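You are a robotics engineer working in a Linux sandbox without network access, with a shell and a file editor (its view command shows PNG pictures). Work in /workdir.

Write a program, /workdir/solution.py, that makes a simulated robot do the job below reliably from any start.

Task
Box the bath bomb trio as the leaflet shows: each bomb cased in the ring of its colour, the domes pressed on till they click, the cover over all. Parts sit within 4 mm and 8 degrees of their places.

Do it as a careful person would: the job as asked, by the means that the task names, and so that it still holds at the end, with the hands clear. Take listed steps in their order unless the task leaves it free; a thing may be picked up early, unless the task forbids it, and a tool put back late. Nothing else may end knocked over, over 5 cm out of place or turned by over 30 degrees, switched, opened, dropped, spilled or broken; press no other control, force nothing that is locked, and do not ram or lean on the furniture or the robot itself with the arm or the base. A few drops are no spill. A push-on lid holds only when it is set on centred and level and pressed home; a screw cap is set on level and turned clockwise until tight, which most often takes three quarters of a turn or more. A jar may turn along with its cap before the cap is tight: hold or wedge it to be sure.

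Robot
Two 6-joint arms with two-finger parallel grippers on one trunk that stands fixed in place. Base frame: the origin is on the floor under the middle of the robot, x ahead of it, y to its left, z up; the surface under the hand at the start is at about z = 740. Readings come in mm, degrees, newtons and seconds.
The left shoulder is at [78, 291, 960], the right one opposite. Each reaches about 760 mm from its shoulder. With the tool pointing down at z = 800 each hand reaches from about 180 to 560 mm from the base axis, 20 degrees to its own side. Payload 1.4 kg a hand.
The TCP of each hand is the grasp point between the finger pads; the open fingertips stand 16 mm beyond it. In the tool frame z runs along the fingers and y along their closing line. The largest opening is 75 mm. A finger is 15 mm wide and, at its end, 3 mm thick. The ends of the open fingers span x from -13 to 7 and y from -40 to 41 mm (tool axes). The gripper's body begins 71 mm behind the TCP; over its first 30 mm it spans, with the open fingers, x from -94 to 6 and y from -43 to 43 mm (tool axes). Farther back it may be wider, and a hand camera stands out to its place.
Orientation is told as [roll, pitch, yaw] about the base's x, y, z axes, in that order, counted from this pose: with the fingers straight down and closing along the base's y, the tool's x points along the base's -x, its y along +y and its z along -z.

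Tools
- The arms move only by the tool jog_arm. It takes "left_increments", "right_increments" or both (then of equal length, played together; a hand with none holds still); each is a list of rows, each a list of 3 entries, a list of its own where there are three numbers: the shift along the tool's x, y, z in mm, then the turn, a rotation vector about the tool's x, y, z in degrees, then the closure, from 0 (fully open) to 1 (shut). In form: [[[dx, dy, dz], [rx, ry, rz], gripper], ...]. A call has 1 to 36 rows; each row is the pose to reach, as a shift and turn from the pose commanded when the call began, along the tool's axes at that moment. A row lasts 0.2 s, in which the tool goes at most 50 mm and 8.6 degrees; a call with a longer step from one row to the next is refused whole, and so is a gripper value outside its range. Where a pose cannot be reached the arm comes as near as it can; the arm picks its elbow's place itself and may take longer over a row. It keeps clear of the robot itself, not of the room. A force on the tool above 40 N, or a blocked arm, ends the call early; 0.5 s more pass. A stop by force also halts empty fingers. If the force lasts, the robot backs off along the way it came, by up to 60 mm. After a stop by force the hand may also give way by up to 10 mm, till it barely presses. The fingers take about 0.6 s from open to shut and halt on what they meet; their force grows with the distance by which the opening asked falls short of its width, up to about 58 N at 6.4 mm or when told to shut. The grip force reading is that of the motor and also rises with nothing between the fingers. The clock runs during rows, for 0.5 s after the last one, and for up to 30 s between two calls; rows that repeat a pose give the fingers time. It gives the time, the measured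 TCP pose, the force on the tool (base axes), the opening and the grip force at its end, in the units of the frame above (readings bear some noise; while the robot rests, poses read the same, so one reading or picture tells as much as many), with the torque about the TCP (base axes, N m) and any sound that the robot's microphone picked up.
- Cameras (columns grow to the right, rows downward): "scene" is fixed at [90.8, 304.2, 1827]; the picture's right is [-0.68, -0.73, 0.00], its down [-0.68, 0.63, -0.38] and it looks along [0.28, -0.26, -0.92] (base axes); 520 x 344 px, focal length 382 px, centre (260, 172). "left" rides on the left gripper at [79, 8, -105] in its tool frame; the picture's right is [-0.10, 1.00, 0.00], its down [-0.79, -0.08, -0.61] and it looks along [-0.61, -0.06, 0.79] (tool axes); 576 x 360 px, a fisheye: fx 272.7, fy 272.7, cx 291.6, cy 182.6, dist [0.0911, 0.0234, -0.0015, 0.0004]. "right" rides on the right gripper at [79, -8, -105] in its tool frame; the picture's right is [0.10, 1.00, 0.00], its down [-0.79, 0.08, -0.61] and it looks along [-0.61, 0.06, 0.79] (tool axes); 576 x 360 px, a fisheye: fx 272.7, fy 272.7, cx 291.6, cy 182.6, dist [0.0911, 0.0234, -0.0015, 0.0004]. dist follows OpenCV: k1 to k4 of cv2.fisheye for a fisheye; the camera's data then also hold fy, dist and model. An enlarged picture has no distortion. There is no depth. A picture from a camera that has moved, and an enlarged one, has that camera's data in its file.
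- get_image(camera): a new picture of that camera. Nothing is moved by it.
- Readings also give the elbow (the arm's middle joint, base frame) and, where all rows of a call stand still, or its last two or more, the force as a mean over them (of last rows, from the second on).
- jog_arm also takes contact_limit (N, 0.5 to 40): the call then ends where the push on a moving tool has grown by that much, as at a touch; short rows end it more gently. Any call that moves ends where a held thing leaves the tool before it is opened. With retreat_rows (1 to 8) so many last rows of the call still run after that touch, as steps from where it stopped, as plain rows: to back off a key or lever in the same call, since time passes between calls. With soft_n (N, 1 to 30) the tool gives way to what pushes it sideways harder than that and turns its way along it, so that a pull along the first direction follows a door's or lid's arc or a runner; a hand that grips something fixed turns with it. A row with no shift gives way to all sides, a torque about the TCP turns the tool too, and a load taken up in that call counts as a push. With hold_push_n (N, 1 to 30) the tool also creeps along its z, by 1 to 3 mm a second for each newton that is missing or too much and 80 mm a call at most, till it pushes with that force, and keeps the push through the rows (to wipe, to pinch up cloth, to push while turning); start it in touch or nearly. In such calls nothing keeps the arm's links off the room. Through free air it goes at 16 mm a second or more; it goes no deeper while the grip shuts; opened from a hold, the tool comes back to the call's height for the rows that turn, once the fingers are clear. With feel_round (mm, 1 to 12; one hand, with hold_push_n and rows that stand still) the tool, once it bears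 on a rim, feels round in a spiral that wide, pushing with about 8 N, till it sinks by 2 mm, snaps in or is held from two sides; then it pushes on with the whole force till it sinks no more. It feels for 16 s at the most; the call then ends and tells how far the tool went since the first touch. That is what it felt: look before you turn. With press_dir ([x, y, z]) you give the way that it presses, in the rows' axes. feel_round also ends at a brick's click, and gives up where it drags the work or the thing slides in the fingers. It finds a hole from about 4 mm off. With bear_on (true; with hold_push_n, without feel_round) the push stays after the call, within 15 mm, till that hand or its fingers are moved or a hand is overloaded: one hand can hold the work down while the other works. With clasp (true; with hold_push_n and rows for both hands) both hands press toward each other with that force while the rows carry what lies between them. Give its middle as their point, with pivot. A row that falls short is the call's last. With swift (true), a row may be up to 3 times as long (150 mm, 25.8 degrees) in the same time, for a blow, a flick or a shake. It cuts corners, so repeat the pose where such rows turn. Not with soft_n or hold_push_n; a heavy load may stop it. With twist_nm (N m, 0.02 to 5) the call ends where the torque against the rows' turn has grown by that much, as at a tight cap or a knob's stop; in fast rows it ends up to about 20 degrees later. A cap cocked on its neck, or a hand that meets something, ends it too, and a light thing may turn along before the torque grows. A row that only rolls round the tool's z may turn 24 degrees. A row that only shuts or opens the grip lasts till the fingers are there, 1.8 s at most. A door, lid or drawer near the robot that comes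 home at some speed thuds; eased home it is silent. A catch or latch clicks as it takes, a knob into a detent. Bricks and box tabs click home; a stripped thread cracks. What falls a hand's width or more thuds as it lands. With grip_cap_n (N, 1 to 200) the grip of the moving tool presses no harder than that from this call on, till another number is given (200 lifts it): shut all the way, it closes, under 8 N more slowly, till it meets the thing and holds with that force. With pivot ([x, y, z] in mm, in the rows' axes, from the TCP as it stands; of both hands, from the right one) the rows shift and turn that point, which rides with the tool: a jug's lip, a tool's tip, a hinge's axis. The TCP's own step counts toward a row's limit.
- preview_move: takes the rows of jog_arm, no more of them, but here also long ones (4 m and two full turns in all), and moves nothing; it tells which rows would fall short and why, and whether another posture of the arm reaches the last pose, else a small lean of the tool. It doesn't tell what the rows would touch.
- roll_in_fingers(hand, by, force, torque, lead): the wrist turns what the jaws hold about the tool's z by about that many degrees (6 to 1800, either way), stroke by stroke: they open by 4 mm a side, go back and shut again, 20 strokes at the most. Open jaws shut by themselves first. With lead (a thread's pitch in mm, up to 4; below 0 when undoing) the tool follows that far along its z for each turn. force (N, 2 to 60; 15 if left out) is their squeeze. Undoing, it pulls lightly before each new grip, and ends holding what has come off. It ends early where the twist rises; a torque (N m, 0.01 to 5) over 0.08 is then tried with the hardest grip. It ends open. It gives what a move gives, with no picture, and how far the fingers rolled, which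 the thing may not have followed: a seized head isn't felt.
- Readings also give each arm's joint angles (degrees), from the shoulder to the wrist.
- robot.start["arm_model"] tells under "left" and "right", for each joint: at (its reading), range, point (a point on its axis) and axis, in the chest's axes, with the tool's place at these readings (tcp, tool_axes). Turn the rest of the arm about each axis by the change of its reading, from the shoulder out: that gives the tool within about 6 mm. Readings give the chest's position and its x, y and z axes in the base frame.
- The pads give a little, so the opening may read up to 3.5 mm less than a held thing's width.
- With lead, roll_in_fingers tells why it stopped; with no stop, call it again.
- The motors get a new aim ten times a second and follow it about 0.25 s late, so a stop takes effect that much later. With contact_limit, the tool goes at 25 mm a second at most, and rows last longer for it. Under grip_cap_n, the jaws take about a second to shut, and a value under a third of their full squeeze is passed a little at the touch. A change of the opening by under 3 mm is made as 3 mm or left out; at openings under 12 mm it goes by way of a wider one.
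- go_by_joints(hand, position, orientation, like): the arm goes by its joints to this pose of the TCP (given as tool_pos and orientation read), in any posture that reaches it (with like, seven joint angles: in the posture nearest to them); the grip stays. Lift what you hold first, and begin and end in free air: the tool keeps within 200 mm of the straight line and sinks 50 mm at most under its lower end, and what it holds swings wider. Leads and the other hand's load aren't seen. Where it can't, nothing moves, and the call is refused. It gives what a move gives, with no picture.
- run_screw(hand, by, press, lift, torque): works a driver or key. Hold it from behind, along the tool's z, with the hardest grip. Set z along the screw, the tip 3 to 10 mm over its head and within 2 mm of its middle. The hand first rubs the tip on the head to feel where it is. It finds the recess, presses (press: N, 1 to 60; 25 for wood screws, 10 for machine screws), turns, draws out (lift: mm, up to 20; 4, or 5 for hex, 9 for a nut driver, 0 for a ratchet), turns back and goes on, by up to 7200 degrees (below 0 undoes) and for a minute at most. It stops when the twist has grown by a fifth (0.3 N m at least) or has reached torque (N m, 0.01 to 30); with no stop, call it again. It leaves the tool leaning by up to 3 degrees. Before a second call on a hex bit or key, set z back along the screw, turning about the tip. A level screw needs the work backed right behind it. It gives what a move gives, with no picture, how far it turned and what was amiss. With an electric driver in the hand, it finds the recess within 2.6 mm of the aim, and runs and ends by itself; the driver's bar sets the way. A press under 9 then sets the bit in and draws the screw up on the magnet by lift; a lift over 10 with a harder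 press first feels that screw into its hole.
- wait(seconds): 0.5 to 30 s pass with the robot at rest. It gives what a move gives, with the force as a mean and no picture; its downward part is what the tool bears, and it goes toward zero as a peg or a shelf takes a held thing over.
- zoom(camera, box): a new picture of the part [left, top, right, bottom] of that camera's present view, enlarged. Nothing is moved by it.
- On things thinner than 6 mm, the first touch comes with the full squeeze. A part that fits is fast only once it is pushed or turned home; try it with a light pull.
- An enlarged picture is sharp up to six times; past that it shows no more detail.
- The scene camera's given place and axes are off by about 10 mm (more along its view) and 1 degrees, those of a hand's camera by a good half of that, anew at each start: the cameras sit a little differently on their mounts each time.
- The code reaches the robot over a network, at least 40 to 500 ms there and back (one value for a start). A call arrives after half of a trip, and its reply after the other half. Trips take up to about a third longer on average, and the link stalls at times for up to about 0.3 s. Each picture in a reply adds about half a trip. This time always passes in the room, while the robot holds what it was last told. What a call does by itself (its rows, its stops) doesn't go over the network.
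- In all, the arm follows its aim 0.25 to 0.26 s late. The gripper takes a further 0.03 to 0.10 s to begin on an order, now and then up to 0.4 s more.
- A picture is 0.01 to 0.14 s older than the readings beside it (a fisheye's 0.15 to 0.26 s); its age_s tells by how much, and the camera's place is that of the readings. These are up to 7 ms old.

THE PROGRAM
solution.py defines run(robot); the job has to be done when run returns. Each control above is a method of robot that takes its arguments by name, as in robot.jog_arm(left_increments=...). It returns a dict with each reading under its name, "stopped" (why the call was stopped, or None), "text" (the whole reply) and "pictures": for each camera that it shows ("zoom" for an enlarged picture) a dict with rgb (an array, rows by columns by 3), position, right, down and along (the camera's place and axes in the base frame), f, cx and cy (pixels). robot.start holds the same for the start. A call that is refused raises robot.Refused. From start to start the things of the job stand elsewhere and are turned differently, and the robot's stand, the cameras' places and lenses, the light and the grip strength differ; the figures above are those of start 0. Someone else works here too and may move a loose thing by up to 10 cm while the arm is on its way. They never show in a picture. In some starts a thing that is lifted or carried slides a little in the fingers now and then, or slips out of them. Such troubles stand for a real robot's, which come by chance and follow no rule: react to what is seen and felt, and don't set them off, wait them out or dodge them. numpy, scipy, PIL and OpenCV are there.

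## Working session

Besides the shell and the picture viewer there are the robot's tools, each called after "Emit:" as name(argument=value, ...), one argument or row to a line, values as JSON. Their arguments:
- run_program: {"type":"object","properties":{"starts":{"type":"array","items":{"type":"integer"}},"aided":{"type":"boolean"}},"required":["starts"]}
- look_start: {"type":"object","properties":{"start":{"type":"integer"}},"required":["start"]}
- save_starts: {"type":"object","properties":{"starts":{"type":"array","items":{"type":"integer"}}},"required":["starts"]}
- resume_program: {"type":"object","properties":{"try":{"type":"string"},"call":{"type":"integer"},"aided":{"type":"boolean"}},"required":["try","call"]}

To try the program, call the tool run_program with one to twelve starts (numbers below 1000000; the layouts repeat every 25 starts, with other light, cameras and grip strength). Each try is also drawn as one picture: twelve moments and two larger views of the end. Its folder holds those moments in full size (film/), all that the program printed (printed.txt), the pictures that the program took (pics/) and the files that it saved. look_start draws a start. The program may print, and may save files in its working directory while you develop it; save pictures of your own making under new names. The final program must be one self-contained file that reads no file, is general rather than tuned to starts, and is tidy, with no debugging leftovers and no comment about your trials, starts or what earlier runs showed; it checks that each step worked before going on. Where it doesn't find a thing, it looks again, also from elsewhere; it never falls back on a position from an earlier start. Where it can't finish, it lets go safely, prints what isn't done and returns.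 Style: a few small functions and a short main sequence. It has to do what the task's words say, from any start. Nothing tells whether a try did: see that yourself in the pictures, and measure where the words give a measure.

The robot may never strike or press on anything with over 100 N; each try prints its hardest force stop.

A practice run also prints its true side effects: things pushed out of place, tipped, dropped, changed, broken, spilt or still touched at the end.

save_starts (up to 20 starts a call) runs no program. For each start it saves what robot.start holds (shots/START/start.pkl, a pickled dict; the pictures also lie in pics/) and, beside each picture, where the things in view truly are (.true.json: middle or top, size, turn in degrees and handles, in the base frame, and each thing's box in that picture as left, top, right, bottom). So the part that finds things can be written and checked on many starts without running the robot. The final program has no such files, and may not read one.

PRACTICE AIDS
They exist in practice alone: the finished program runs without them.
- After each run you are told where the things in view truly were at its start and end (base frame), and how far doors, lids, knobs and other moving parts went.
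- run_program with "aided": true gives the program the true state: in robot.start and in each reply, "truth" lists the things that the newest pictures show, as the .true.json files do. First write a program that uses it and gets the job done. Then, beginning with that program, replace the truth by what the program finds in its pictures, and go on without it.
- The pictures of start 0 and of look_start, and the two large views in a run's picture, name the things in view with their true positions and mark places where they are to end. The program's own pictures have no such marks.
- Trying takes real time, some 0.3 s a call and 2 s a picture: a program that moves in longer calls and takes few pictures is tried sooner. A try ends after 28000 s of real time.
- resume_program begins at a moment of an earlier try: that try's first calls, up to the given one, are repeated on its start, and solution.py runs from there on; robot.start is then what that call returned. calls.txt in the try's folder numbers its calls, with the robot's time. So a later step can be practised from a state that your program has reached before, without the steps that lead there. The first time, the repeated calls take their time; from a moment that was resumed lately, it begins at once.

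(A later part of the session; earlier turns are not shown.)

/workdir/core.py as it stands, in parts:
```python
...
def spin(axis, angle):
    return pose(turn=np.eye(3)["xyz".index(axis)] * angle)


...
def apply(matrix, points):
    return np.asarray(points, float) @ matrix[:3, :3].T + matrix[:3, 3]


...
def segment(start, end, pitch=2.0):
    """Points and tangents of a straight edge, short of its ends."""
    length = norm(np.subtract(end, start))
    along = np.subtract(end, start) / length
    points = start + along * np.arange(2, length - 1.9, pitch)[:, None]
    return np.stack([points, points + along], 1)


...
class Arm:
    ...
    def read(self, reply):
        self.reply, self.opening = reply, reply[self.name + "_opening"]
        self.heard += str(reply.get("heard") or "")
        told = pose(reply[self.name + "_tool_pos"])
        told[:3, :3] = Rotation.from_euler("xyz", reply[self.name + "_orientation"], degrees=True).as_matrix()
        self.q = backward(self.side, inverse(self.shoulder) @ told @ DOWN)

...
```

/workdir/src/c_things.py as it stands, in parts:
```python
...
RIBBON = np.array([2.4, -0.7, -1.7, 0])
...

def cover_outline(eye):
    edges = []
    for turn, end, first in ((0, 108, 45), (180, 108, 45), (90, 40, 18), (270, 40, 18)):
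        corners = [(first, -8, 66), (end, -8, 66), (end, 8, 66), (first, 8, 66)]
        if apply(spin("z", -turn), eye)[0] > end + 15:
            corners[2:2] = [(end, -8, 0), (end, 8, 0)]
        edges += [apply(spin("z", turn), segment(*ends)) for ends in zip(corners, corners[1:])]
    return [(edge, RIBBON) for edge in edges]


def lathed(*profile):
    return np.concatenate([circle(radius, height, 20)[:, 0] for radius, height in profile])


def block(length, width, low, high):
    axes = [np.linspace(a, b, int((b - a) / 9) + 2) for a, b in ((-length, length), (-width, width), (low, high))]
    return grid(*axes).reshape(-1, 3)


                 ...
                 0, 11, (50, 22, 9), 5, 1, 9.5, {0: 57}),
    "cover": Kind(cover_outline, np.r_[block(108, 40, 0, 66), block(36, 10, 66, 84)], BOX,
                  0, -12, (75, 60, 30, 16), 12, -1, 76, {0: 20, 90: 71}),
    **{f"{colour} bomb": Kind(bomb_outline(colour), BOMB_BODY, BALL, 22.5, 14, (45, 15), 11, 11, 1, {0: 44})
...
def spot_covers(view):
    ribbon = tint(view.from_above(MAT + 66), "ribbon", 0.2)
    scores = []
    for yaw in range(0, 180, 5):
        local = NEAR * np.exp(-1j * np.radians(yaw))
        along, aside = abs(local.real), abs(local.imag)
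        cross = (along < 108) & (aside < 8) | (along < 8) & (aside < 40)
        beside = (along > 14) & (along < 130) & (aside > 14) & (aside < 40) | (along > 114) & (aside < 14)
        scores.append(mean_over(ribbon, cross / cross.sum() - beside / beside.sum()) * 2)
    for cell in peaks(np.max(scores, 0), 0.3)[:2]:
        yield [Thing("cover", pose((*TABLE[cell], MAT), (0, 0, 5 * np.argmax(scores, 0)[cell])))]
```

```bash
cd /workdir; python3 - <<'E'
s=open('src/c_things.py').read()
old=s[s.index("def cover_outline"):s.index("def lathed")]
new='''def cover_outline(eye):
    edges = []
    for turn, end, first in ((0, 107.8, 45), (180, 107.8, 45), (90, 40, 18), (270, 40, 18)):
        corners = [(first, -7.85, 62), (end, -7.85, 62), (end, 7.85, 62), (first, 7.85, 62)]
        if apply(spin("z", -turn), eye)[0] > end + 15:
            corners[2:2] = [(end, -7.85, -1.2), (end, 7.85, -1.2)]
        edges += [apply(spin("z", turn), segment(*ends)) for ends in zip(corners, corners[1:])]
    return [(edge, RIBBON) for edge in edges]


'''
s=s.replace(old,new)
s=s.replace("np.r_[block(108, 40, 0, 66), block(36, 10, 66, 84)]","np.r_[block(108, 40, 0, 62), block(36, 10, 62, 84)]").replace("12, -1, 76, {0: 20","12, -3, 72, {0: 20").replace("MAT + 66","MAT + 62")
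open('src/c_things.py','w').write(s)
E
cut -c1-150 runs/023_start20/log.txt | grep -v "iden_\|settle" | sed -n '1,45p'; cut -c1-150 runs/023_start21/log.txt | sed -n '/BOX dome purple/,$p'
```

```text
  30      1 read_tray 1.00 (372.2 -116.9 773.4|2.0 3.5|-87.3) d(13.9 8.9 -17.5)  T(376, -105, 755) t0 y-90
  36      2 read_tray 0.99 (362.6 -118.2 763.6|0.2 -0.1|-87.9) d(0.3 0.6 -0.4)  T(376, -105, 755) t0 y-90
  40      3 read_tray 1.00 (372.8 -115.3 763.9|-0.2 0.1|-87.4) d(-0.6 0.8 -0.1)  T(376, -105, 755) t0 y-90
  45      4 read_tray 0.98 (370.7 -116.1 763.5|-0.3 0.0|-87.2) d(0.2 0.7 -0.5)  T(376, -105, 755) t0 y-90
  49      5 read_tray 0.98 (372.3 -117.4 763.9|0.0 0.2|-87.2) d(-0.6 0.3 -0.1)  T(376, -105, 755) t0 y-90
  49  CALIB left [-18.3 -26.    5.7   1.1   0.5   1.3  -0.    0.2  -0.7   0.1   3.4  -1. ]
  73      6 read_tray 1.00 (371.5 -98.9 764.8|-0.1 -0.3|-87.4) d(-1.1 -0.5 0.8)  T(376, -105, 755) t0 y-90
  78      7 read_tray 0.99 (378.2 -122.0 764.5|-0.9 0.5|-87.6) d(-0.0 0.2 0.5)  T(376, -105, 755) t0 y-90
  82      8 read_tray 1.00 (374.3 -114.5 763.6|0.0 0.0|-87.3) d(-1.5 0.3 -0.4)  T(376, -105, 755) t0 y-90
  86      9 read_tray 0.98 (372.5 -117.2 764.1|-0.3 -0.1|-87.3) d(-0.8 0.6 0.1)  T(376, -105, 755) t0 y-90
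  91     10 read_tray 1.00 (373.4 -117.7 764.5|-0.2 -0.2|-87.3) d(-0.3 -0.6 0.5)  T(376, -105, 755) t0 y-90
  91  CALIB right [ 11.9 -33.5   2.8  -1.3  -0.1   3.1   0.   -0.1   0.1  -0.   -1.2   3.1]
 144  LOOSE ora[229 255] pur[239 126] gre[284  28] cup[212 -26] cup[503 264] cup[463 173] dom[ 246 -148] dom[ 320 -378] dom[ 224 -601] cov[ 477 -512]
 144 BOX cup orange call 86 cpu 20
 144 
 144  PLAN l r359 lean15 swing-15 c0.1 w52 -> l r466 lean15 swing0 c0.0 w52 
 156     39 meas_cup 0.96 (210.1 -38.6 774.7|0.3 0.4) d(11.6 -4.4 9.6)  T(220, -18, 760) t0
 158  TROUBLE the left arm fell short
 163 
 163  PLAN r r301 lean10 swing14 c0.3 w52 -> r r398 lean10 swing0 c0.3 w52 
 178     40 meas_cup 0.95 (207.5 -39.0 773.8|0.7 -0.7) d(-1.0 2.5 -1.0)  T(220, -18, 760) t0
 180  TROUBLE the right arm fell short
 185 
 185  PLAN r r299 lean15 swing14 c0.1 w52 -> r r398 lean15 swing0 c1.3 w52 
 188     41 meas_cup 0.94 (208.2 -39.2 774.1|0.9 -0.7) d(0.0 -0.8 0.4)  T(220, -18, 760) t0
 189  TROUBLE the right arm fell short
 194 
 194  PLAN l r370 lean15 swing-29 c0.8 w52 -> l r466 lean15 swing30 c0.7 w52 
 208     42 meas_cup 0.85 (210.7 -38.8 775.0|0.2 0.3) d(-0.7 2.4 0.9)  T(220, -18, 760) t0
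 210  TROUBLE the left arm fell short
 215 
 215  PLAN r r301 lean15 swing29 c1.1 w52 -> r r398 lean15 swing45 c0.7 w52 
 229     43 meas_cup 0.88 (208.1 -38.9 774.0|0.9 -0.7) d(-0.2 2.6 -1.1)  T(220, -18, 760) t0
 230  TROUBLE the right arm fell short
 235 
 235  PLAN r r300 lean20 swing59 c2.9 w52 -> r r398 lean20 swing-15 c0.6 w52 
 241     44 meas_cup 0.80 (210.1 -39.2 774.1|0.9 -1.0) d(-1.3 -1.5 0.2)  T(220, -18, 760) t0
 243  TROUBLE the right arm fell short
 248 
 248  PLAN r r300 lean15 swing29 c1.9 w52 -> r r398 lean15 swing0 c0.2 w52 
 252     45 meas_cup 0.87 (208.0 -38.8 774.2|0.8 -0.7) d(0.5 2.1 0.1)  T(220, -18, 760) t0
 254  TROUBLE the right arm fell short
 259 
 259  PLAN l r369 lean20 swing-29 c0.7 w52 -> l r466 lean20 swing15 c1.6 w52 
 273     46 meas_cup 0.85 (211.1 -38.8 774.9|0.2 0.4) d(-0.3 3.1 0.8)  T(220, -18, 760) t0
 580 BOX dome purple call 398 cpu 39
 580 
 580  PLAN r r232 lean15 swing0 c0.0 w57 -> r r460 lean15 swing-15 c0.1 w57 
 593    160 meas_dome 0.80 (293.4 -253.3 748.9|-0.5 0.5) d(5.1 2.1 8.2)  T(288, -245, 762) t0
 595    161 meas_dome 0.93 (293.1 -253.4 748.9|-0.3 0.5) d(-0.3 0.0 -0.0)  T(288, -245, 762) t0
 598      settle [-1.7  0.1  0.3] -0.1 step [ 0.   -0.38  0.06  0.  ] got [-0.02  0.07  0.01  0.04]
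 600      settle [-1.5 -0.1  0.5] -0.2 step [ 0.   -0.34 -0.02  0.  ] got [ 0.07 -0.07 -0.11 -0.06]
 602      settle [-1.4 -0.4  0.3] -0.3 step [ 0.   -0.31 -0.14  0.  ] got [ 0.02 -0.   -0.12 -0.08]
 604      settle [-1.3 -0.5  0.3] -0.3 step [ 0.   -0.29 -0.14  0.  ] got [-0.03 -0.08  0.01  0.03]
 605    162 meas_dome 0.93 (293.2 -253.6 748.6|-0.3 0.6) d(0.0 -0.3 -0.3)  T(288, -245, 762) t0
 607      settle [-2.   0.3 13.7] -0.1 step [ 2.   -2.    0.04  0.  ] got [0.02 0.08 0.01 0.03]
 609      settle [-1.7  0.4 13.9] -0.1 step [ 2.   -2.    0.08  0.  ] got [-0.01 -0.   -0.02 -0.07]
 611      settle [-1.7  0.5 13.9] -0.0 step [ 2.   -2.    0.12  0.  ] got [0.14 0.12 1.2  0.05]
 613      settle [-2.6 -3.  13.4] -0.3 step [ 2.   -2.   -1.01  0.  ] got [ 0.01 -0.03  0.01  0.03]
 614      settle [-2.7 -2.8 13.2] -0.3 step [ 2.   -2.   -0.97  0.  ] got [ 0.    0.15 -0.01 -0.03]
 616      settle [-3.  -2.6 13.3] -0.2 step [ 2.   -2.   -0.88  0.  ] got [ 0.06  0.16 -0.01  0.02]
 616    163 meas_dome 0.93 (292.8 -253.5 748.7|-0.1 0.5) d(-0.4 0.2 0.1)  T(288, -245, 762) t0
 618      settle [-3.4 -2.3 13. ] -0.1 step [ 2.   -2.   -0.78  0.  ] got [-0.01 -0.    0.01  0.03]
 620      settle [-3.4 -2.2 13. ] -0.1 step [ 2.   -2.   -0.74  0.  ] got [0.01 0.   0.01 0.05]
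 622      settle [-3.4 -1.6 13. ] -0.0 step [ 2.   -2.   -0.54  0.  ] got [ 0.04  0.04 -0.02 -0.04]
 624      settle [-3.9 -0.9 12.8] 0.2 step [ 2.   -2.   -0.32  0.  ] got [-0.   -0.03  0.1   0.02]
 626      settle [-4.1 -0.4 12.7] 0.3 step [ 2.   -2.   -0.14  0.  ] got [-0.03  0.03 -0.01 -0.02]
 627      settle [-4.1 -0.5 12.8] 0.3 step [ 2.   -2.   -0.17  0.  ] got [ 0.41  0.08 -0.02 -0.  ]
 627    164 meas_dome 0.92 (292.8 -253.6 748.8|-0.2 0.5) d(0.1 -0.1 0.1)  T(288, -245, 762) t0
 630      settle [-5.2  0.  11.5] 0.4 step [ 2.   -2.    0.01  0.  ] got [ 0.01 -0.04  0.    0.01]
 631      settle [-5.3  0.  11.4] 0.4 step [ 2.   -2.    0.02  0.  ] got [ 0.   -0.   -0.02 -0.1 ]
 633      settle [-5.2  0.  11.4] 0.5 step [ 2.   -2.    0.02  0.  ] got [0. 0. 0. 0.]
 635      settle [-5.2  0.1 11.4] 0.5 step [ 2.   -2.    0.02  0.  ] got [ 0.22 -0.02  0.11  0.11]
 637      settle [-6.   0.2 10.5] 0.5 step [ 2.   -2.    0.08  0.  ] got [-0.01 -0.    0.01  0.03]
 639      settle [-6.   0.2 10.5] 0.5 step [ 2.   -2.    0.12  0.  ] got [0.   0.1  1.11 0.06]
 644    STOPPED stopped in row 4 (right hand): the held thing left the tool; the commanded pose is now the measured one
 644  TROUBLE stopped in row 4 (right hand): the held thing left the tool; the commanded pose is now the measured one
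 656 END cpu 40
```

```bash
cd /workdir; ls; wc -l src/*.py; cat src/a_geom.py src/b_view.py
```

```text
__pycache__
an1.py
build.py
cam.py
col.py
core.py
dbg.py
dev.py
dev_solution.py
diag.py
exp.py
expk.py
fing.py
fitk.py
fitk2.py
fitk3.py
geo1.py
kin.py
lab.py
montage.py
mv.py
mv2.py
off.py
old
pics
plot.py
pnp.py
pnp2.py
rec.py
runs
sh.py
shots
show_starts.py
solution.py
spy.py
src
start0
summ.py
t1.py
t10.py
t11.py
t12.py
t13.py
t14.py
t15.py
t16.py
t17.py
t18.py
t19.py
t2.py
t20.py
t21.py
t3.py
t4.py
t5.py
t6.py
t7.py
t8.py
t9.py
truecam009.pkl
truths.py
v
  126 src/a_geom.py
  139 src/b_view.py
  195 src/c_things.py
  273 src/d_arm.py
  400 src/e_job.py
 1133 total
"""Box the bath bomb trio: cups into the rings, bombs by colour, domes pressed on, cover over all.

Lengths are in mm and angles in degrees. A pose is a 4 x 4 matrix. The arms' readings are
corrected by sightings of the tray, and every grasp and placement is steered by the hand's camera.
"""
from dataclasses import dataclass
from itertools import product

import cv2
import numpy as np
from scipy.ndimage import distance_transform_edt, map_coordinates, maximum_filter
from scipy.spatial import cKDTree
from scipy.spatial.transform import Rotation

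SIDE = {"left": 1, "right": -1}
MAT, TRAY_TOP = 746.0, 764.0
RINGS = {"orange": -68.0, "purple": 0.0, "green": 68.0}


# ---------------------------------------------------------------- geometry

def pose(place=(0, 0, 0), turn=(0, 0, 0)):
    """The pose with this place and this rotation vector."""
    matrix = np.eye(4)
    matrix[:3, :3] = cv2.Rodrigues(np.radians(np.array(turn, float)))[0]
    matrix[:3, 3] = place
    return matrix


def spin(axis, angle):
    return pose(turn=np.eye(3)["xyz".index(axis)] * angle)


def inverse(matrix):
    return np.linalg.inv(matrix)


def apply(matrix, points):
    return np.asarray(points, float) @ matrix[:3, :3].T + matrix[:3, 3]


def twist(matrix):
    """Place and rotation vector of a pose, as six numbers."""
    return np.r_[matrix[:3, 3], np.degrees(cv2.Rodrigues(matrix[:3, :3].copy())[0].ravel())]


def heading(vector):
    return np.degrees(np.arctan2(vector[1], vector[0]))


def norm(vectors):
    return np.linalg.norm(vectors, axis=-1)


def raised(place, height):
    return pose((0, 0, height)) @ place


def turned(place, yaw):
    """The pose turned about its own z axis, till its x axis points toward this heading."""
    return place @ spin("z", heading(spin("z", yaw)[:3, 0] @ place[:3, :3]))


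def levelled(place, height):
    return pose((*place[:2, 3], height), (0, 0, heading(place[:, 0])))


def tilt(place):
    return np.degrees(np.arccos(min(place[2, 2], 1)))


def grid(*axes):
    return np.stack(np.meshgrid(*axes, indexing="ij"), -1)


def circle(radius, height=0.0, count=60):
    """Points and tangents of a level circle; a negative radius runs the other way round."""
    angle = np.linspace(0, 2 * np.pi, count, endpoint=False)
    cos, sin = np.cos(angle), np.sin(angle)
    points = np.c_[abs(radius) * cos, abs(radius) * sin, np.full(count, height)]
    return np.stack([points, points + np.sign(radius) * np.c_[-sin, cos, 0 * cos]], 1)


def segment(start, end, pitch=2.0):
    """Points and tangents of a straight edge, short of its ends."""
    length = norm(np.subtract(end, start))
    along = np.subtract(end, start) / length
    points = start + along * np.arange(2, length - 1.9, pitch)[:, None]
    return np.stack([points, points + along], 1)


def slope_of(function, at, step=1e-3):
    base = function(at)
    return np.stack([(function(at + nudge) - base) / step for nudge in step * np.eye(len(at))], -1)


DOWN = spin("y", 180)
JOINT_LOW = np.array([-144, -84, 24, -84, 6, -114.0])
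JOINT_HIGH = np.array([169, 114, 171, 84, 174, 114.0])


def forward(side, q):
    """The tool's pose, from the shoulder, at the joint angles q."""
    return (spin("z", -side * q[0]) @ pose((20, 0, 0), (0, q[1], 0)) @ pose((0, 0, 264), (0, q[2], 0))
            @ pose((-60, 0, 245), (0, q[3], 0)) @ pose((0, 0, 74.1), (-side * (q[4] - 90), 0, 0))
            @ spin("z", -side * q[5]) @ pose((44, 0, 166.2)))


def backward(side, tool):
    """The joint angles for a pose from the shoulder, or None beyond the arm's length."""
    wrist = apply(tool, (-44, 0, -166.2))
    swing = heading(wrist)
    local = spin("z", -swing) @ tool
    pitch = np.arctan2(local[0, 2], local[2, 2]) % (2 * np.pi)
    yaw, roll = -np.arcsin(local[1, 2]), np.arctan2(local[1, 0], local[1, 1])
    out, up = norm(wrist[:2]) - 20 - 74.1 * np.sin(pitch), wrist[2] - 74.1 * np.cos(pitch)
    upper, fore = 264.0, np.hypot(60, 245)
    cosine = (out ** 2 + up ** 2 - upper ** 2 - fore ** 2) / (2 * upper * fore)
    if abs(cosine) > 1:
        return None
    bend = np.arccos(cosine)
    shoulder = np.arctan2(out, up) - np.arctan2(fore * np.sin(bend), upper + fore * cosine)
    elbow = bend + np.arctan2(60, 245)
    angles = np.degrees([shoulder, elbow, pitch - shoulder - elbow, -side * yaw, -side * roll])
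    return np.r_[-side * swing, angles + (0, 0, 0, 90, 0)]


# ---------------------------------------------------------------- pictures

TABLE = grid(np.arange(130.0, 800, 2), np.arange(-700.0, 700, 2))    # the places that are searched
STEP = np.sign(np.arange(-7.0, 8))[None] * np.hanning(17)[1:-1] / 3.5


def camera_pose(picture):
    left, _, right = np.linalg.svd(np.array([picture["right"], picture["down"], picture["along"]], float).T)
    matrix = pose(picture["position"])
    matrix[:3, :3] = left @ right
    return matrix


def sample(image, pixels):
    """The image between its pixels; not a number outside it."""
    return cv2.remap(image, pixels.clip(-9, 9999).astype(np.float32), None, cv2.INTER_LINEAR,
                     borderValue=(np.nan,) * 3)


class View:
    """A picture with the pose of the camera that took it."""

    def __init__(self, picture, camera):
        self.lens, self.camera = picture, camera
        self.image = cv2.GaussianBlur(picture["rgb"].astype(np.float32), (0, 0), 0.7) + 8

    @property
    def eye(self):
        return self.camera[:3, 3]

    def project(self, points):
        local = (np.asarray(points, float) - self.eye) @ self.camera[:3, :3]
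        lens = self.lens
        if lens.get("model") == "fisheye":
            off_axis = norm(local[..., :2]) + 1e-9
            angle = np.arctan2(off_axis, local[..., 2])
            scale = angle * np.polyval([*lens["dist"][::-1], 1], angle ** 2) / off_axis
        else:
            scale = 1 / np.maximum(local[..., 2], 1.0)
        return local[..., :2] * scale[..., None] * lens["f"] + (lens["cx"] - 0.5, lens["cy"] - 0.5)

    def hide(self, points):
        """Blank out what lies behind the convex body with these corners."""
        between = (points[:, None] + points[None]).reshape(-1, 3) / 2
        hull = cv2.convexHull(self.project(between).clip(-5000, 5000).astype(np.int32))
        cv2.fillConvexPoly(self.image, hull, (np.nan,) * 3)

    def from_above(self, height):
        """The logarithm of the picture as it would lie on a level plane over the table."""
        return np.log(sample(self.image, self.project(np.dstack([TABLE, np.full(TABLE.shape[:2], height)]))))

    def slide(self, point, height):
        """The point at this height that looks the same from here."""
        return self.eye + (point - self.eye) * (height - self.eye[2]) / (point[2] - self.eye[2])

    def across(self, curve):
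        """A curve's pixels, a step of 1 mm to its left, and the steps that shifts along x, y and z make."""
        pixels = self.project(curve)
        tangent = pixels[:, 1] - pixels[:, 0]
        shifts = self.project(curve[:, :1] + np.eye(3)) - pixels[:, :1]
        scale = np.sqrt((shifts ** 2).sum((1, 2)) / 2) / (norm(tangent) + 1e-9)
        return pixels[:, :1], (tangent[:, ::-1] * (1, -1) * scale[:, None])[:, None], shifts

    def likeness(self, curve, colours, offsets):
        """How well the curve lies on edges when it is shifted by each of these offsets."""
        pixels, left, shifts = self.across(curve)
        pixels = pixels + offsets @ shifts
        rise = np.log(sample(self.image, pixels + 1.1 * left) / sample(self.image, pixels - 1.1 * left))
        return np.nan_to_num(strength_of(rise, colours)).clip(0, 0.7).mean(0)

    def edges(self, curve, colours, reach):
        """Look across a curve for the step whose colour is stronger on its left.

        Gives each point's way to the step in mm, the step's strength, and how a shift of the
        point shortens that way."""
        pixels, left, shifts = self.across(curve)
        pitch = max(0.1, 0.3 / np.median(norm(left)))
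        steps = np.arange(-int(reach / pitch) - 8, int(reach / pitch) + 9) * pitch
        profile = sample(self.image, pixels + left * steps[:, None])
        light = np.nan_to_num(profile, nan=100).mean((1, 2), keepdims=True)
        hue_only = abs(colours.sum(1))[:, None, None] < 1e-6
        rise = cv2.filter2D(np.where(hue_only, np.log(profile), profile / light), -1, STEP)[:, 7:-7]
        rise = strength_of(rise, colours)
        seen = np.isfinite(rise[:, rise.shape[1] // 2])
        rise = np.nan_to_num(rise)
        best = (rise * (1 - 0.4 * (steps[7:-7] / reach) ** 2)).argmax(1).clip(1, rise.shape[1] - 2)
        before, peak, after = (rise[np.arange(len(best)), best + k] for k in (-1, 0, 1))
        fraction = ((before - after) / np.minimum(2 * (before + after - 2 * peak), -1e-6)).clip(-1, 1)
        return (steps[7 + best] + fraction * pitch, np.where(seen, peak, np.nan),
                (shifts * left).sum(2) / (norm(left) ** 2 + 1e-9))


def strength_of(rise, colours):
    return (rise * colours[:, None, :3]).sum(2) + norm(rise) * colours[:, 3:]


def traced(view, outline, place):
    """The curve of a thing's outline as the view would show it, and the colour of each point's edge."""
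    parts = outline(apply(inverse(place), view.eye))
    return (apply(place, np.concatenate([points for points, _ in parts])),
            np.concatenate([np.tile(colour, (len(points), 1)) for points, colour in parts]))


def fit(view, outline, start, freedom, reaches):
    """Move an outline onto the view's edges; gives the share of it that lies on an edge, and its pose."""
    place = start
    stiffness = np.diag(1 / np.square(freedom))
    for reach in reaches:
        curve, colours = traced(view, outline, place)
        way, strength, pull = view.edges(curve, colours, reach)
        design = np.c_[pull, np.radians(np.cross(curve[:, 0] - place[:3, 3], pull))]
        so_far = np.r_[place[:3, 3] - start[:3, 3], twist(place @ inverse(start))[3:]]
        step = np.zeros(6)
        for slack in reach * np.array([1, 0.6, 0.4, 0.25, 0.2, 0.2]):
            weight = np.nan_to_num(strength).clip(0, 1) / (1 + ((way - design @ step) / slack) ** 2) ** 2 / slack ** 2
            step = np.linalg.solve(design.T * weight @ design + stiffness,
                                   design.T * weight @ way - stiffness @ so_far)
        place = pose(place[:3, 3] + step[:3], step[3:]) @ pose(-place[:3, 3]) @ place
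    seen = np.isfinite(strength)
    good = (strength[seen] > 0.4) & (abs(way - design @ step)[seen] < 0.45)
    return good.sum() / max(seen.sum(), 50), place


def locate(view, outline, guess, freedom, spread):
    """The best fit of an outline from the likeliest places within so many mm of a guess."""
    sight = guess[:3, 3] - view.eye
    axes = np.linalg.svd(sight[None])[2]
    aside = np.arange(-spread, spread + 0.1, 1.5)
    depths = 0.035 * norm(sight) * np.arange(-9, 10)
    offsets = grid(depths[abs(depths) <= spread], aside, aside).reshape(-1, 3) @ axes
    curve, colours = traced(view, outline, guess)
    likeness = view.likeness(curve[::3], colours[::3], offsets)
    fits = [fit(view, outline, guess, freedom, (4, 2.5, 1.5, 1, 1))]
    while len(fits) < 5 and max(score for score, _ in fits) < 0.9:
        offset = offsets[likeness.argmax()]
        likeness[norm(offsets - offset) < 3] = 0
        fits.append(fit(view, outline, pose(offset) @ guess, freedom, (2 + len(fits) % 2 * 4, 4, 2.5, 1.5, 1, 1)))
    return max(fits, key=lambda found: found[0])
```

```bash
cd /workdir; cat src/c_things.py
```

```text
# ---------------------------------------------------------------- the things

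# What marks an edge: the weights of a step in red, green and blue, and of a step of any kind.
BRIGHT = np.array([0.7, 0.7, 0.7, 0])
ANY = np.array([0, 0, 0, 2.5])
GOLD = np.array([1.5, 1.5, -3, 0])
RIBBON = np.array([2.4, -0.7, -1.7, 0])
HUES = {"orange": np.array([2.5, -1, -1.5, 0]), "purple": np.array([1.5, -3, 1.5, 0]),
        "green": np.array([-0.5, 2.5, -2, 0])}
# The logarithms of red over green and of green over blue.
TINTS = {"orange": (0.43, 0.75), "purple": (0.32, -0.36), "green": (-0.19, 0.6), "orange bomb": (0.54, 1.05),
         "purple bomb": (0.35, -0.45), "green bomb": (-0.2, 0.7), "ribbon": (0.85, 1.1), "mat": (-0.27, 0.05)}


def facing(curve, eye, limit):
    """The part of a level circle on the eye's side; with the eye mirrored, the far part."""
    return curve[curve[:, 0, :2] @ eye[:2] > limit * norm(curve[0, 0, :2]) * norm(eye[:2])]


def tray_outline(eye):
    parts = [(circle(radius) + (offset, 0, 0), BRIGHT) for offset in RINGS.values() for radius in (32.15, -24.75)]
    for turn, out, half in ((0, 104, 36), (90, 36, 104), (180, 104, 36), (270, 36, 104)):
        beyond = apply(spin("z", -turn), eye)[0] - out
        ledge, depth = (5, -18) if beyond > 5 else (5, -12) if -beyond < eye[2] * 5 / 12 else (0, 0)
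        edge = segment((out + ledge, -half, depth), (out + ledge, half, depth), 4)
        parts.append((apply(spin("z", turn), edge), -1.5 * BRIGHT))
    return parts


def cup_outline(eye):
    return [(facing(circle(25.7, 0, 90), -eye, 0.3), ANY), (circle(-23.4, 0, 90), BRIGHT + ANY / 2),
            (facing(circle(25.7, 0, 45), eye, 0.3), ANY * 1.5)]


def silhouette(radius, eye):
    """The edge of a ball round the origin, as an eye sees it."""
    share = radius / norm(eye)
    toward = spin("z", heading(eye)) @ spin("y", np.degrees(np.arccos(eye[2] / norm(eye))))
    return apply(toward, circle(radius * np.sqrt(1 - share ** 2), radius * share, 90))


def dome_outline(eye):
    top = silhouette(29.6, eye - (0, 0, 4.5))
    return [(facing(circle(29.8, 0.7, 120), eye, 0.2), GOLD), (facing(circle(-29.6, 5.6, 120), eye, 0.2), GOLD),
            (facing(circle(29.7, 6, 60), -eye, 0.2), GOLD * 2), (top[top[:, 0, 2] > 2] + (0, 0, 4.5), ANY * 1.5)]


def bomb_outline(colour):
    return lambda eye: [(silhouette(22.45, eye), HUES[colour])]


def cover_outline(eye):
    edges = []
    for turn, end, first in ((0, 107.8, 45), (180, 107.8, 45), (90, 40, 18), (270, 40, 18)):
        corners = [(first, -7.85, 62), (end, -7.85, 62), (end, 7.85, 62), (first, 7.85, 62)]
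        if apply(spin("z", -turn), eye)[0] > end + 15:
            corners[2:2] = [(end, -7.85, -1.2), (end, 7.85, -1.2)]
        edges += [apply(spin("z", turn), segment(*ends)) for ends in zip(corners, corners[1:])]
    return [(edge, RIBBON) for edge in edges]


def lathed(*profile):
    return np.concatenate([circle(radius, height, 20)[:, 0] for radius, height in profile])


def block(length, width, low, high):
    axes = [np.linspace(a, b, int((b - a) / 9) + 2) for a, b in ((-length, length), (-width, width), (low, high))]
    return grid(*axes).reshape(-1, 3)


@dataclass
class Kind:
    """What the things of one kind look like and how they are handled. Heights are those of the origin."""
    outline: object
    body: np.ndarray    # points that fill out its shape
    freedom: tuple      # how far a fit may shift and turn it
    rest: float         # over the mat, when it stands there
    seat: float         # over the tray's top, when it is in its place
    stops: tuple        # over its seat, where the hand looks on the way down
    entry: float        # over its seat, where it first meets what holds it
    release: float      # over its seat, where the fingers open
    pinch: float        # the grip's height over the origin
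    widths: dict        # the opening that it fills, by the turn of the grip


ROUND, BALL, BOX = (10, 10, 10, 6, 6, 0.1), (10, 10, 10, 0.01, 0.01, 0.01), (12, 12, 12, 4, 4, 5)
TRAY_BODY = block(109, 41, -18, 0)
BOMB_BODY = lathed((8, -22), (19, -14), (23.5, 0), (21, 10), (15, 18), (6, 23))
KINDS = {
    "cup": Kind(cup_outline, lathed((14, -28), (25, -16), (28, -8), (28, 1)), ROUND,
                28, 16, (50, 20, 6), 2, -1.5, -4, {0: 52}),
    "dome": Kind(dome_outline, lathed((31, -1), (31, 8), (27, 18), (20, 27), (8, 34)), ROUND,
                 0, 11, (50, 22, 9), 5, 1, 9.5, {0: 57}),
    "cover": Kind(cover_outline, np.r_[block(108, 40, 0, 62), block(36, 10, 62, 84)], BOX,
                  0, -12, (75, 60, 30, 16), 12, -3, 72, {0: 20, 90: 71}),
    **{f"{colour} bomb": Kind(bomb_outline(colour), BOMB_BODY, BALL, 22.5, 14, (45, 15), 11, 11, 1, {0: 44})
       for colour in RINGS},
}


@dataclass(eq=False)
class Thing:
    name: str
    place: np.ndarray
    clicked: bool = False

    @property
    def kind(self):
        return KINDS[self.name]

    @property
    def body(self):
        return apply(self.place, self.kind.body)


# ---------------------------------------------------------------- finding things from above

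NEAR = grid(np.arange(-120, 121, 2), np.arange(-120, 121, 2)) @ (1, 1j)    # a filter's places, as complex numbers


def tint(above, name, spread=0.16):
    """How well each pixel has this tint, from 0 to 1."""
    red, green, blue = np.moveaxis(above, -1, 0)
    red_green, green_blue = TINTS[name]
    return np.exp(-((red - green - red_green) ** 2 + (green - blue - green_blue) ** 2 / 4) / (2 * spread ** 2))


def mean_over(image, weights):
    """The weighted mean round each pixel; what isn't seen counts as nothing."""
    return cv2.filter2D(np.nan_to_num(image), -1, weights / abs(weights).sum(), borderType=cv2.BORDER_CONSTANT)


def band(inner, outer):
    return (abs(NEAR) >= inner) & (abs(NEAR) <= outer)


def peaks(scores, least):
    """The cells that score best in their neighbourhood, the best first."""
    cells = np.argwhere((scores == maximum_filter(scores, 25)) & (scores > least))
    return sorted(map(tuple, cells), key=lambda cell: -scores[cell])


def spot_tray(view):
    """The likeliest pose of three coloured rings in a row, or None."""
    above = view.from_above(TRAY_TOP)
    bright = (above.mean(2) - 4.1).clip(0, 0.4) / 0.4
    rings = {}
    for colour in RINGS:
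        coloured = tint(above, colour) * bright
        rings[colour] = np.max([mean_over(coloured, band(25 * size, 31 * size)) - mean_over(coloured, band(0, 21 * size))
                                - mean_over(coloured, band(35 * size, 41 * size)) for size in (0.88, 1, 1.13)], 0)
    best, found = 0.0, None
    arms = np.concatenate([circle(radius / 2, count=120)[:, 0, :2] for radius in range(58, 80, 2)])
    for cell in peaks(rings["purple"], 0.05):
        scores = rings["purple"][cell] + sum(map_coordinates(rings[colour], (cell + way * arms).T, order=1)
                                             for colour, way in (("green", 1), ("orange", -1)))
        if scores.max() > best:
            best, arm = scores.max(), arms[scores.argmax()]
            sight = np.r_[TABLE[cell], TRAY_TOP] - view.eye
            found = pose(view.eye + sight * 34 / norm(arm), (0, 0, heading(arm)))
    return found


def spot_bombs(view):
    above = view.from_above(MAT + 22)
    for colour in RINGS:
        coloured = tint(above, f"{colour} bomb", 0.18)
        for cell in peaks(mean_over(coloured, band(0, 20)) - mean_over(coloured, band(36, 46)), 0.4)[:2]:
            yield [Thing(f"{colour} bomb", pose((*TABLE[cell], MAT + 22)))]


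def spot_cases(view):
    """Round things, each as a cup and as a dome."""
    above = view.from_above(MAT + 15)
    slopes = np.nan_to_num(cv2.Sobel(above, -1, 0, 1) + 1j * cv2.Sobel(above, -1, 1, 0)) / 8
    grain = (slopes ** 2).sum(2) / ((abs(slopes) ** 2).sum(2) + 0.03 ** 2)
    radial = band(22, 33) * np.exp(2j * np.angle(NEAR))
    for cell in peaks(mean_over(grain.real, radial.real) + mean_over(grain.imag, radial.imag), 0.6)[:12]:
        point = np.r_[TABLE[cell], MAT + 15]
        yield [Thing(name, pose(view.slide(point, MAT + KINDS[name].rest))) for name in ("cup", "dome")]


def spot_covers(view):
    ribbon = tint(view.from_above(MAT + 62), "ribbon", 0.2)
    scores = []
    for yaw in range(0, 180, 5):
        local = NEAR * np.exp(-1j * np.radians(yaw))
        along, aside = abs(local.real), abs(local.imag)
        cross = (along < 108) & (aside < 8) | (along < 8) & (aside < 40)
        beside = (along > 14) & (along < 130) & (aside > 14) & (aside < 40) | (along > 114) & (aside < 14)
        scores.append(mean_over(ribbon, cross / cross.sum() - beside / beside.sum()) * 2)
    for cell in peaks(np.max(scores, 0), 0.3)[:2]:
        yield [Thing("cover", pose((*TABLE[cell], MAT), (0, 0, 5 * np.argmax(scores, 0)[cell])))]
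```

```bash
cd /workdir; cat src/d_arm.py
```

```text
# ---------------------------------------------------------------- the arms

SAG = np.array([0, -0.2, -0.2, 0, 0, 0])    # a joint's aim, less its angle, where nothing pulls at it
STIFFNESS = np.array([1.4, 1.4, 1.4, 0.175, 0.175, 0.175])    # of the joints, in N m a degree
PINCH = pose((1, 0, 10))                    # where the pads grip, in the tool's frame
TIPS = pose((5, 0, 16))                     # where the fingertips press
FINGER = np.array([[(x, y, z) for x in (7.5, back) for y in (-0.5, thick)]
                   for back, thick, z in ((-7.5, 3.5, 16.5), (-32, 7.5, -10), (-94, 27, -48))])
CAMERA = grid((67, 91), (-20, 20), (-117, -93)).reshape(-1, 3)


class Trouble(Exception):
    """A step didn't go as it should."""


def leaning(lean):
    """The tool's pose from its pinch, with the fingers leaning forward and closing sideways."""
    return spin("y", 180 - lean) @ inverse(PINCH)


def finger_parts(opening):
    """The corners of the fingers' convex parts, in the tool's frame."""
    return [(FINGER[k:k + 2].reshape(-1, 3) + (0, opening / 2, 0)) * (1, side, 1) for side in (1, -1) for k in (0, 1)]


def hand_points(opening):
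    return np.concatenate([CAMERA, *(np.linspace(part[:4], part[4:], 6).reshape(-1, 3) for part in finger_parts(opening))])


def friction(q):
    """How far each joint's aim must lead it before it moves; the shoulder's grows with its load."""
    upper, fore, hand = np.sin(np.radians(np.cumsum(q[1:4]) - (0, 14, 0)))
    return np.array([0.55, 0.55 + 0.97 * upper + 0.63 * fore + 0.22 * hand, 1.03, 1.28, 1.2, 0.88])


class Arm:
    """One arm: its corrected kinematics, its moves and its camera."""

    def __init__(self, robot, name):
        self.robot, self.name, self.side = robot, name, SIDE[name]
        self.shoulder = pose((60, 300 * self.side, 960))
        self.errors = np.zeros(12)    # of the arm's base (shift, turn) and of its six joints
        self.doubt = np.diag(np.square([30, 30, 20, 2.5, 2.5, 4, 0.1, 3, 3, 3, 3, 3.0]))
        self.lens = robot.start["pictures"][name]
        self.closure, self.heard, self.aim = 0.0, "", None
        self.read(robot.start)
        self.mount = inverse(self.aim_for(self.q)) @ camera_pose(self.lens)

    def read(self, reply):
        self.reply, self.opening = reply, reply[self.name + "_opening"]
        self.heard += str(reply.get("heard") or "")
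        told = pose(reply[self.name + "_tool_pos"])
        told[:3, :3] = Rotation.from_euler("xyz", reply[self.name + "_orientation"], degrees=True).as_matrix()
        self.q = backward(self.side, inverse(self.shoulder) @ told @ DOWN)

    def call(self, control, **arguments):
        try:
            return getattr(self.robot, control)(**arguments)
        except self.robot.Refused as refusal:
            raise Trouble(f"refused: {refusal}") from None

    def aim_for(self, q):
        return self.shoulder @ forward(self.side, q)

    def tool_at(self, q, errors):
        return self.shoulder @ pose(errors[:3], errors[3:6]) @ forward(self.side, q + errors[6:])

    @property
    def tool(self):
        return self.tool_at(self.q, self.errors)

    @property
    def pinch(self):
        return (self.tool @ PINCH)[:3, 3]

    def bearing(self, place):
        return heading(place[:3, 3] - self.shoulder[:3, 3])

    def joints_for(self, tool):
        """The joint readings at which the tool truly has this pose, or None out of reach."""
        q = backward(self.side, inverse(self.shoulder @ pose(self.errors[:3], self.errors[3:6])) @ tool)
        if q is None:
            return None
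        q = q - self.errors[6:]
        return q if (q > JOINT_LOW).all() and (q < JOINT_HIGH).all() else None

    def is_easy(self, tool):
        """Whether the pose is well within reach, with the camera clear of the robot's chest."""
        q = self.joints_for(tool)
        return q is not None and q[2] > 34 and apply(self.aim_for(q), CAMERA)[:, 0].min() > 155

    def within_reach(self, tool):
        """The pose, with the fingers leaning as much farther out as the arm needs to get there."""
        radial = pose(tool[:3, 3], (0, 0, self.bearing(tool)))
        tools = (radial @ spin("y", -lean) @ inverse(radial) @ tool for lean in range(0, 30, 2))
        return next((leant for leant in tools if self.joints_for(leant) is not None), tool)

    def calibrate(self, seen, known):
        """Correct the arm's errors by a thing of known pose that its camera has just seen."""
        held = inverse(self.tool) @ seen

        def miss(errors):
            return twist(inverse(known) @ self.tool_at(self.q, errors) @ held)

        self.doubt += np.diag(np.square([0.4, 0.4, 0.4, 0.03, 0.03, 0.03, 0, 0.03, 0.03, 0.05, 0.05, 0.05]))
        before = self.errors
        for _ in range(3):
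            slope = slope_of(miss, self.errors)
            spread = slope @ self.doubt @ slope.T + np.diag(np.square([1, 1, 1, 0.5, 0.4, 0.3]))
            gain = self.doubt @ slope.T @ np.linalg.inv(spread)
            self.errors = before - gain @ (miss(self.errors) + slope @ (before - self.errors))
        self.doubt -= gain @ slope @ self.doubt
        return self.tool @ held

    def take_aim(self):
        """Give the robot a known aim, from which the rows of later calls count."""
        aim = self.aim_for(self.q + SAG)
        turn = Rotation.from_matrix((aim @ DOWN)[:3, :3]).as_euler("xyz", degrees=True)
        self.read(self.call("go_by_joints", hand=self.name, position=aim[:3, 3].tolist(), orientation=turn.tolist(),
                            like=self.reply[self.name + "_joint angles"]))
        self.aim = aim

    def jog(self, steps, **options):
        rows = [[step[:3].tolist(), step[3:].tolist(), self.closure] for step in steps]
        self.read(self.call("jog_arm", **{self.name + "_increments": rows}, **options))
        if self.reply["stopped"]:
            self.aim = None
            raise Trouble(self.reply["stopped"])

    def play(self, aims):
        """Send joint aims, one a row, with more rows wherever a step would be too long."""
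        if self.aim is None:
            self.take_aim()
        poses, last = [], self.aim
        for aim in map(self.aim_for, aims):
            step = twist(inverse(last) @ aim)
            count = int(max(norm(step[:3]) / 48, norm(step[3:]) / 8.2)) + 1
            poses += [last @ pose(*np.split(step * (k + 1) / count, 2)) for k in range(count)]
            last = aim
        for first in range(0, len(poses), 36):
            part = poses[first:first + 36]
            self.jog([twist(inverse(self.aim) @ aim) for aim in part])
            self.aim = part[-1]

    def path(self, goal, speed):
        """Joint angles, one a row, along a straight way that bends round the shoulder."""
        start, end = (forward(self.side, q)[:3, 3] for q in (self.q, goal))
        nearest = min(norm(start[:2]), norm(end[:2]), 300)
        count = int(max(norm(end - start) / speed * 7.5, abs(goal - self.q).max() / 4.5)) + 1
        for share in 0.5 - 0.5 * np.cos(np.pi * np.arange(1, count + 1) / count):
            q, point = self.q + share * (goal - self.q), start + share * (end - start)
            point[:2] *= max(1, nearest / norm(point[:2]))
            tool = forward(self.side, q)
            tool = spin("z", heading(point) - heading(tool[:, 3])) @ tool
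            tool[:3, 3] = point
            straight = backward(self.side, tool)
            yield q if straight is None else straight

    def follow(self, way):
        """Go through these joint angles, each joint's aim leading it by its friction, and come to rest."""
        way = np.array([self.q, *way])
        lead, aims = (way[-1] - self.q).clip(-0.1, 0.1) * 10, []
        for before, q in zip(way, way[1:]):
            lead = (lead + 10 * (q - before)).clip(-1, 1)
            aims.append(q + SAG + friction(q) * lead)
        rest = way[-1] + SAG
        self.play([aims[0] - way[1] + way[0], *aims, aims[-1], aims[-1], (aims[-1] + rest) / 2, rest])

    def move(self, tool, speed=180):
        goal = self.joints_for(tool)
        if goal is None:
            raise Trouble(f"the {self.name} hand can't reach there")
        if abs(self.q - goal).max() > 0.3:
            self.follow(self.path(goal, speed))
        if abs(self.q - goal).max() > 5:
            self.aim = None
            raise Trouble(f"the {self.name} arm fell short")

    def rise(self, height, speed=90):
        self.move(self.within_reach(raised(self.tool, height)), speed)

    def miss(self, q, held, goal):
        """How far a pose that rides with the tool is from its goal: along x, y and z, and in heading."""
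        place = self.tool_at(q, self.errors) @ held
        return np.r_[place[:3, 3] - goal[:3, 3], twist(place @ inverse(goal))[5]]

    def settle(self, held, goal, height=0.0, across=0.7, turn=5.0):
        """Bring what rides with the tool so high over its goal that the shoulder alone can lower it there.

        Joints stick and slip, so as few are moved as will do. Tells whether any had to."""
        for count in range(6):
            off, slope = self.miss(self.q, held, goal), slope_of(lambda q: self.miss(q, held, goal), self.q)
            off -= slope[:, 1] / slope[2, 1] * (height + np.clip(off[2] - height, -1.2, 1.2) * (height > 0))
            wrong = np.array([*[norm(off[:2]) > across] * 2, abs(off[2]) > 1.2, abs(off[3]) > turn])
            if not wrong.any():
                break
            axes = wrong | (True, True, False, False)
            joints = np.array([3, 4, 1, 5])[axes]
            step = np.zeros(6)
            step[joints] = -np.linalg.lstsq(slope[axes][:, joints], off[axes], rcond=None)[0].clip(-2, 2)
            self.follow([self.q + step * (abs(step) > 0.1)])
        return count > 0

    def sink(self, held, goal, depth):
        """Lower what rides with the tool to this depth under its goal, by the shoulder alone."""
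        slope = slope_of(lambda q: self.miss(q, held, goal), self.q)
        step = np.eye(6)[1] * (-depth - self.miss(self.q, held, goal)[2]) / slope[2, 1]
        self.follow([self.q + step / 2, self.q + step])

    def grip(self, opening):
        self.closure = float(1 - min(opening, 75) / 75)
        self.jog([np.zeros(6)], grip_cap_n=15)

    def press(self, goal):
        """Push straight down with the fingertips, harder and harder till something clicks. Tells whether it did."""
        q, self.heard = self.q, ""
        levers = slope_of(lambda q: self.miss(q, TIPS, goal), q)[2] * 0.0573    # in m
        for force in (6, 12, 17, 21, 25, 29):
            lead = -force * levers / STIFFNESS
            self.play([q + SAG + lead + friction(q) * lead.clip(-1, 1)] * 3)
            if self.heard or norm(self.miss(self.q, TIPS, goal)[:3]) > 8:
                break
        self.play([q + SAG + lead / 2, q + SAG])
        return bool(self.heard)

    def look(self, points=None):
        """A view from the hand, enlarged to these points, with the fingers blanked out."""
        camera = self.tool @ self.mount
        if points is None:
            picture = self.call("get_image", camera=self.name)["pictures"][self.name]
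        else:
            pixels = View(self.lens, camera).project(points).clip(0, (576, 360))
            half = np.clip(np.ptp(pixels, axis=0).max() / 2, 48, 180)
            middle = ((pixels.min(0) + pixels.max(0)) / 2).clip(half, (576 - half, 360 - half))
            box = np.r_[middle - half, middle + half].round().astype(int).tolist()
            picture = self.call("zoom", camera=self.name, box=box)["pictures"]["zoom"]
        view = View(picture, camera)
        for part in finger_parts(self.opening):
            view.hide(apply(self.tool, part))
        return view

    def find_mount(self, views):
        """Correct the camera's place on the hand by where it shows the open fingertips."""
        view = View(self.lens, self.mount)
        brightest = np.max([other.lens["rgb"].max(2) for other in views], 0).astype(np.float32)
        tips, seen = np.array([(7, -39, 16.0), (7, 39, 16.0)]), []
        for tip in tips:
            pixel = view.project(tip)
            along = pixel - view.project(tip + (0, np.sign(tip[1]) * 2, -20))
            along /= norm(along)
            patch = pixel + grid(np.arange(-48, 30, 0.2), np.arange(-30, 30, 0.2)) @ (along, along[::-1] * (-1, 1))
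            shade = sample(brightest, patch)
            dark, light = np.percentile(shade[:40], 10), np.median(shade[250:])
            finger = cv2.morphologyEx(np.uint8(shade < dark + min((light - dark) / 2, 30)), cv2.MORPH_OPEN,
                                      np.ones((15, 15)))
            labels = cv2.connectedComponents(finger)[1]
            rows, columns = np.nonzero(labels == np.bincount(labels[:30][finger[:30] > 0], minlength=1).argmax())
            seen.append(patch[rows.max(), round(columns[rows > rows.max() - 20].mean())])

        def shifted(change):
            return self.mount @ pose(change[:3], (0, 0, change[3]))

        def miss(change):
            view.camera = shifted(change)
            return (view.project(tips) - seen).ravel()

        change = np.zeros(4)
        for _ in range(4):
            change -= np.linalg.solve(slope_of(miss, change), miss(change))
        if norm(change[:3]) < 25 and abs(change[3]) < 3:
            self.mount = shifted(change)
```

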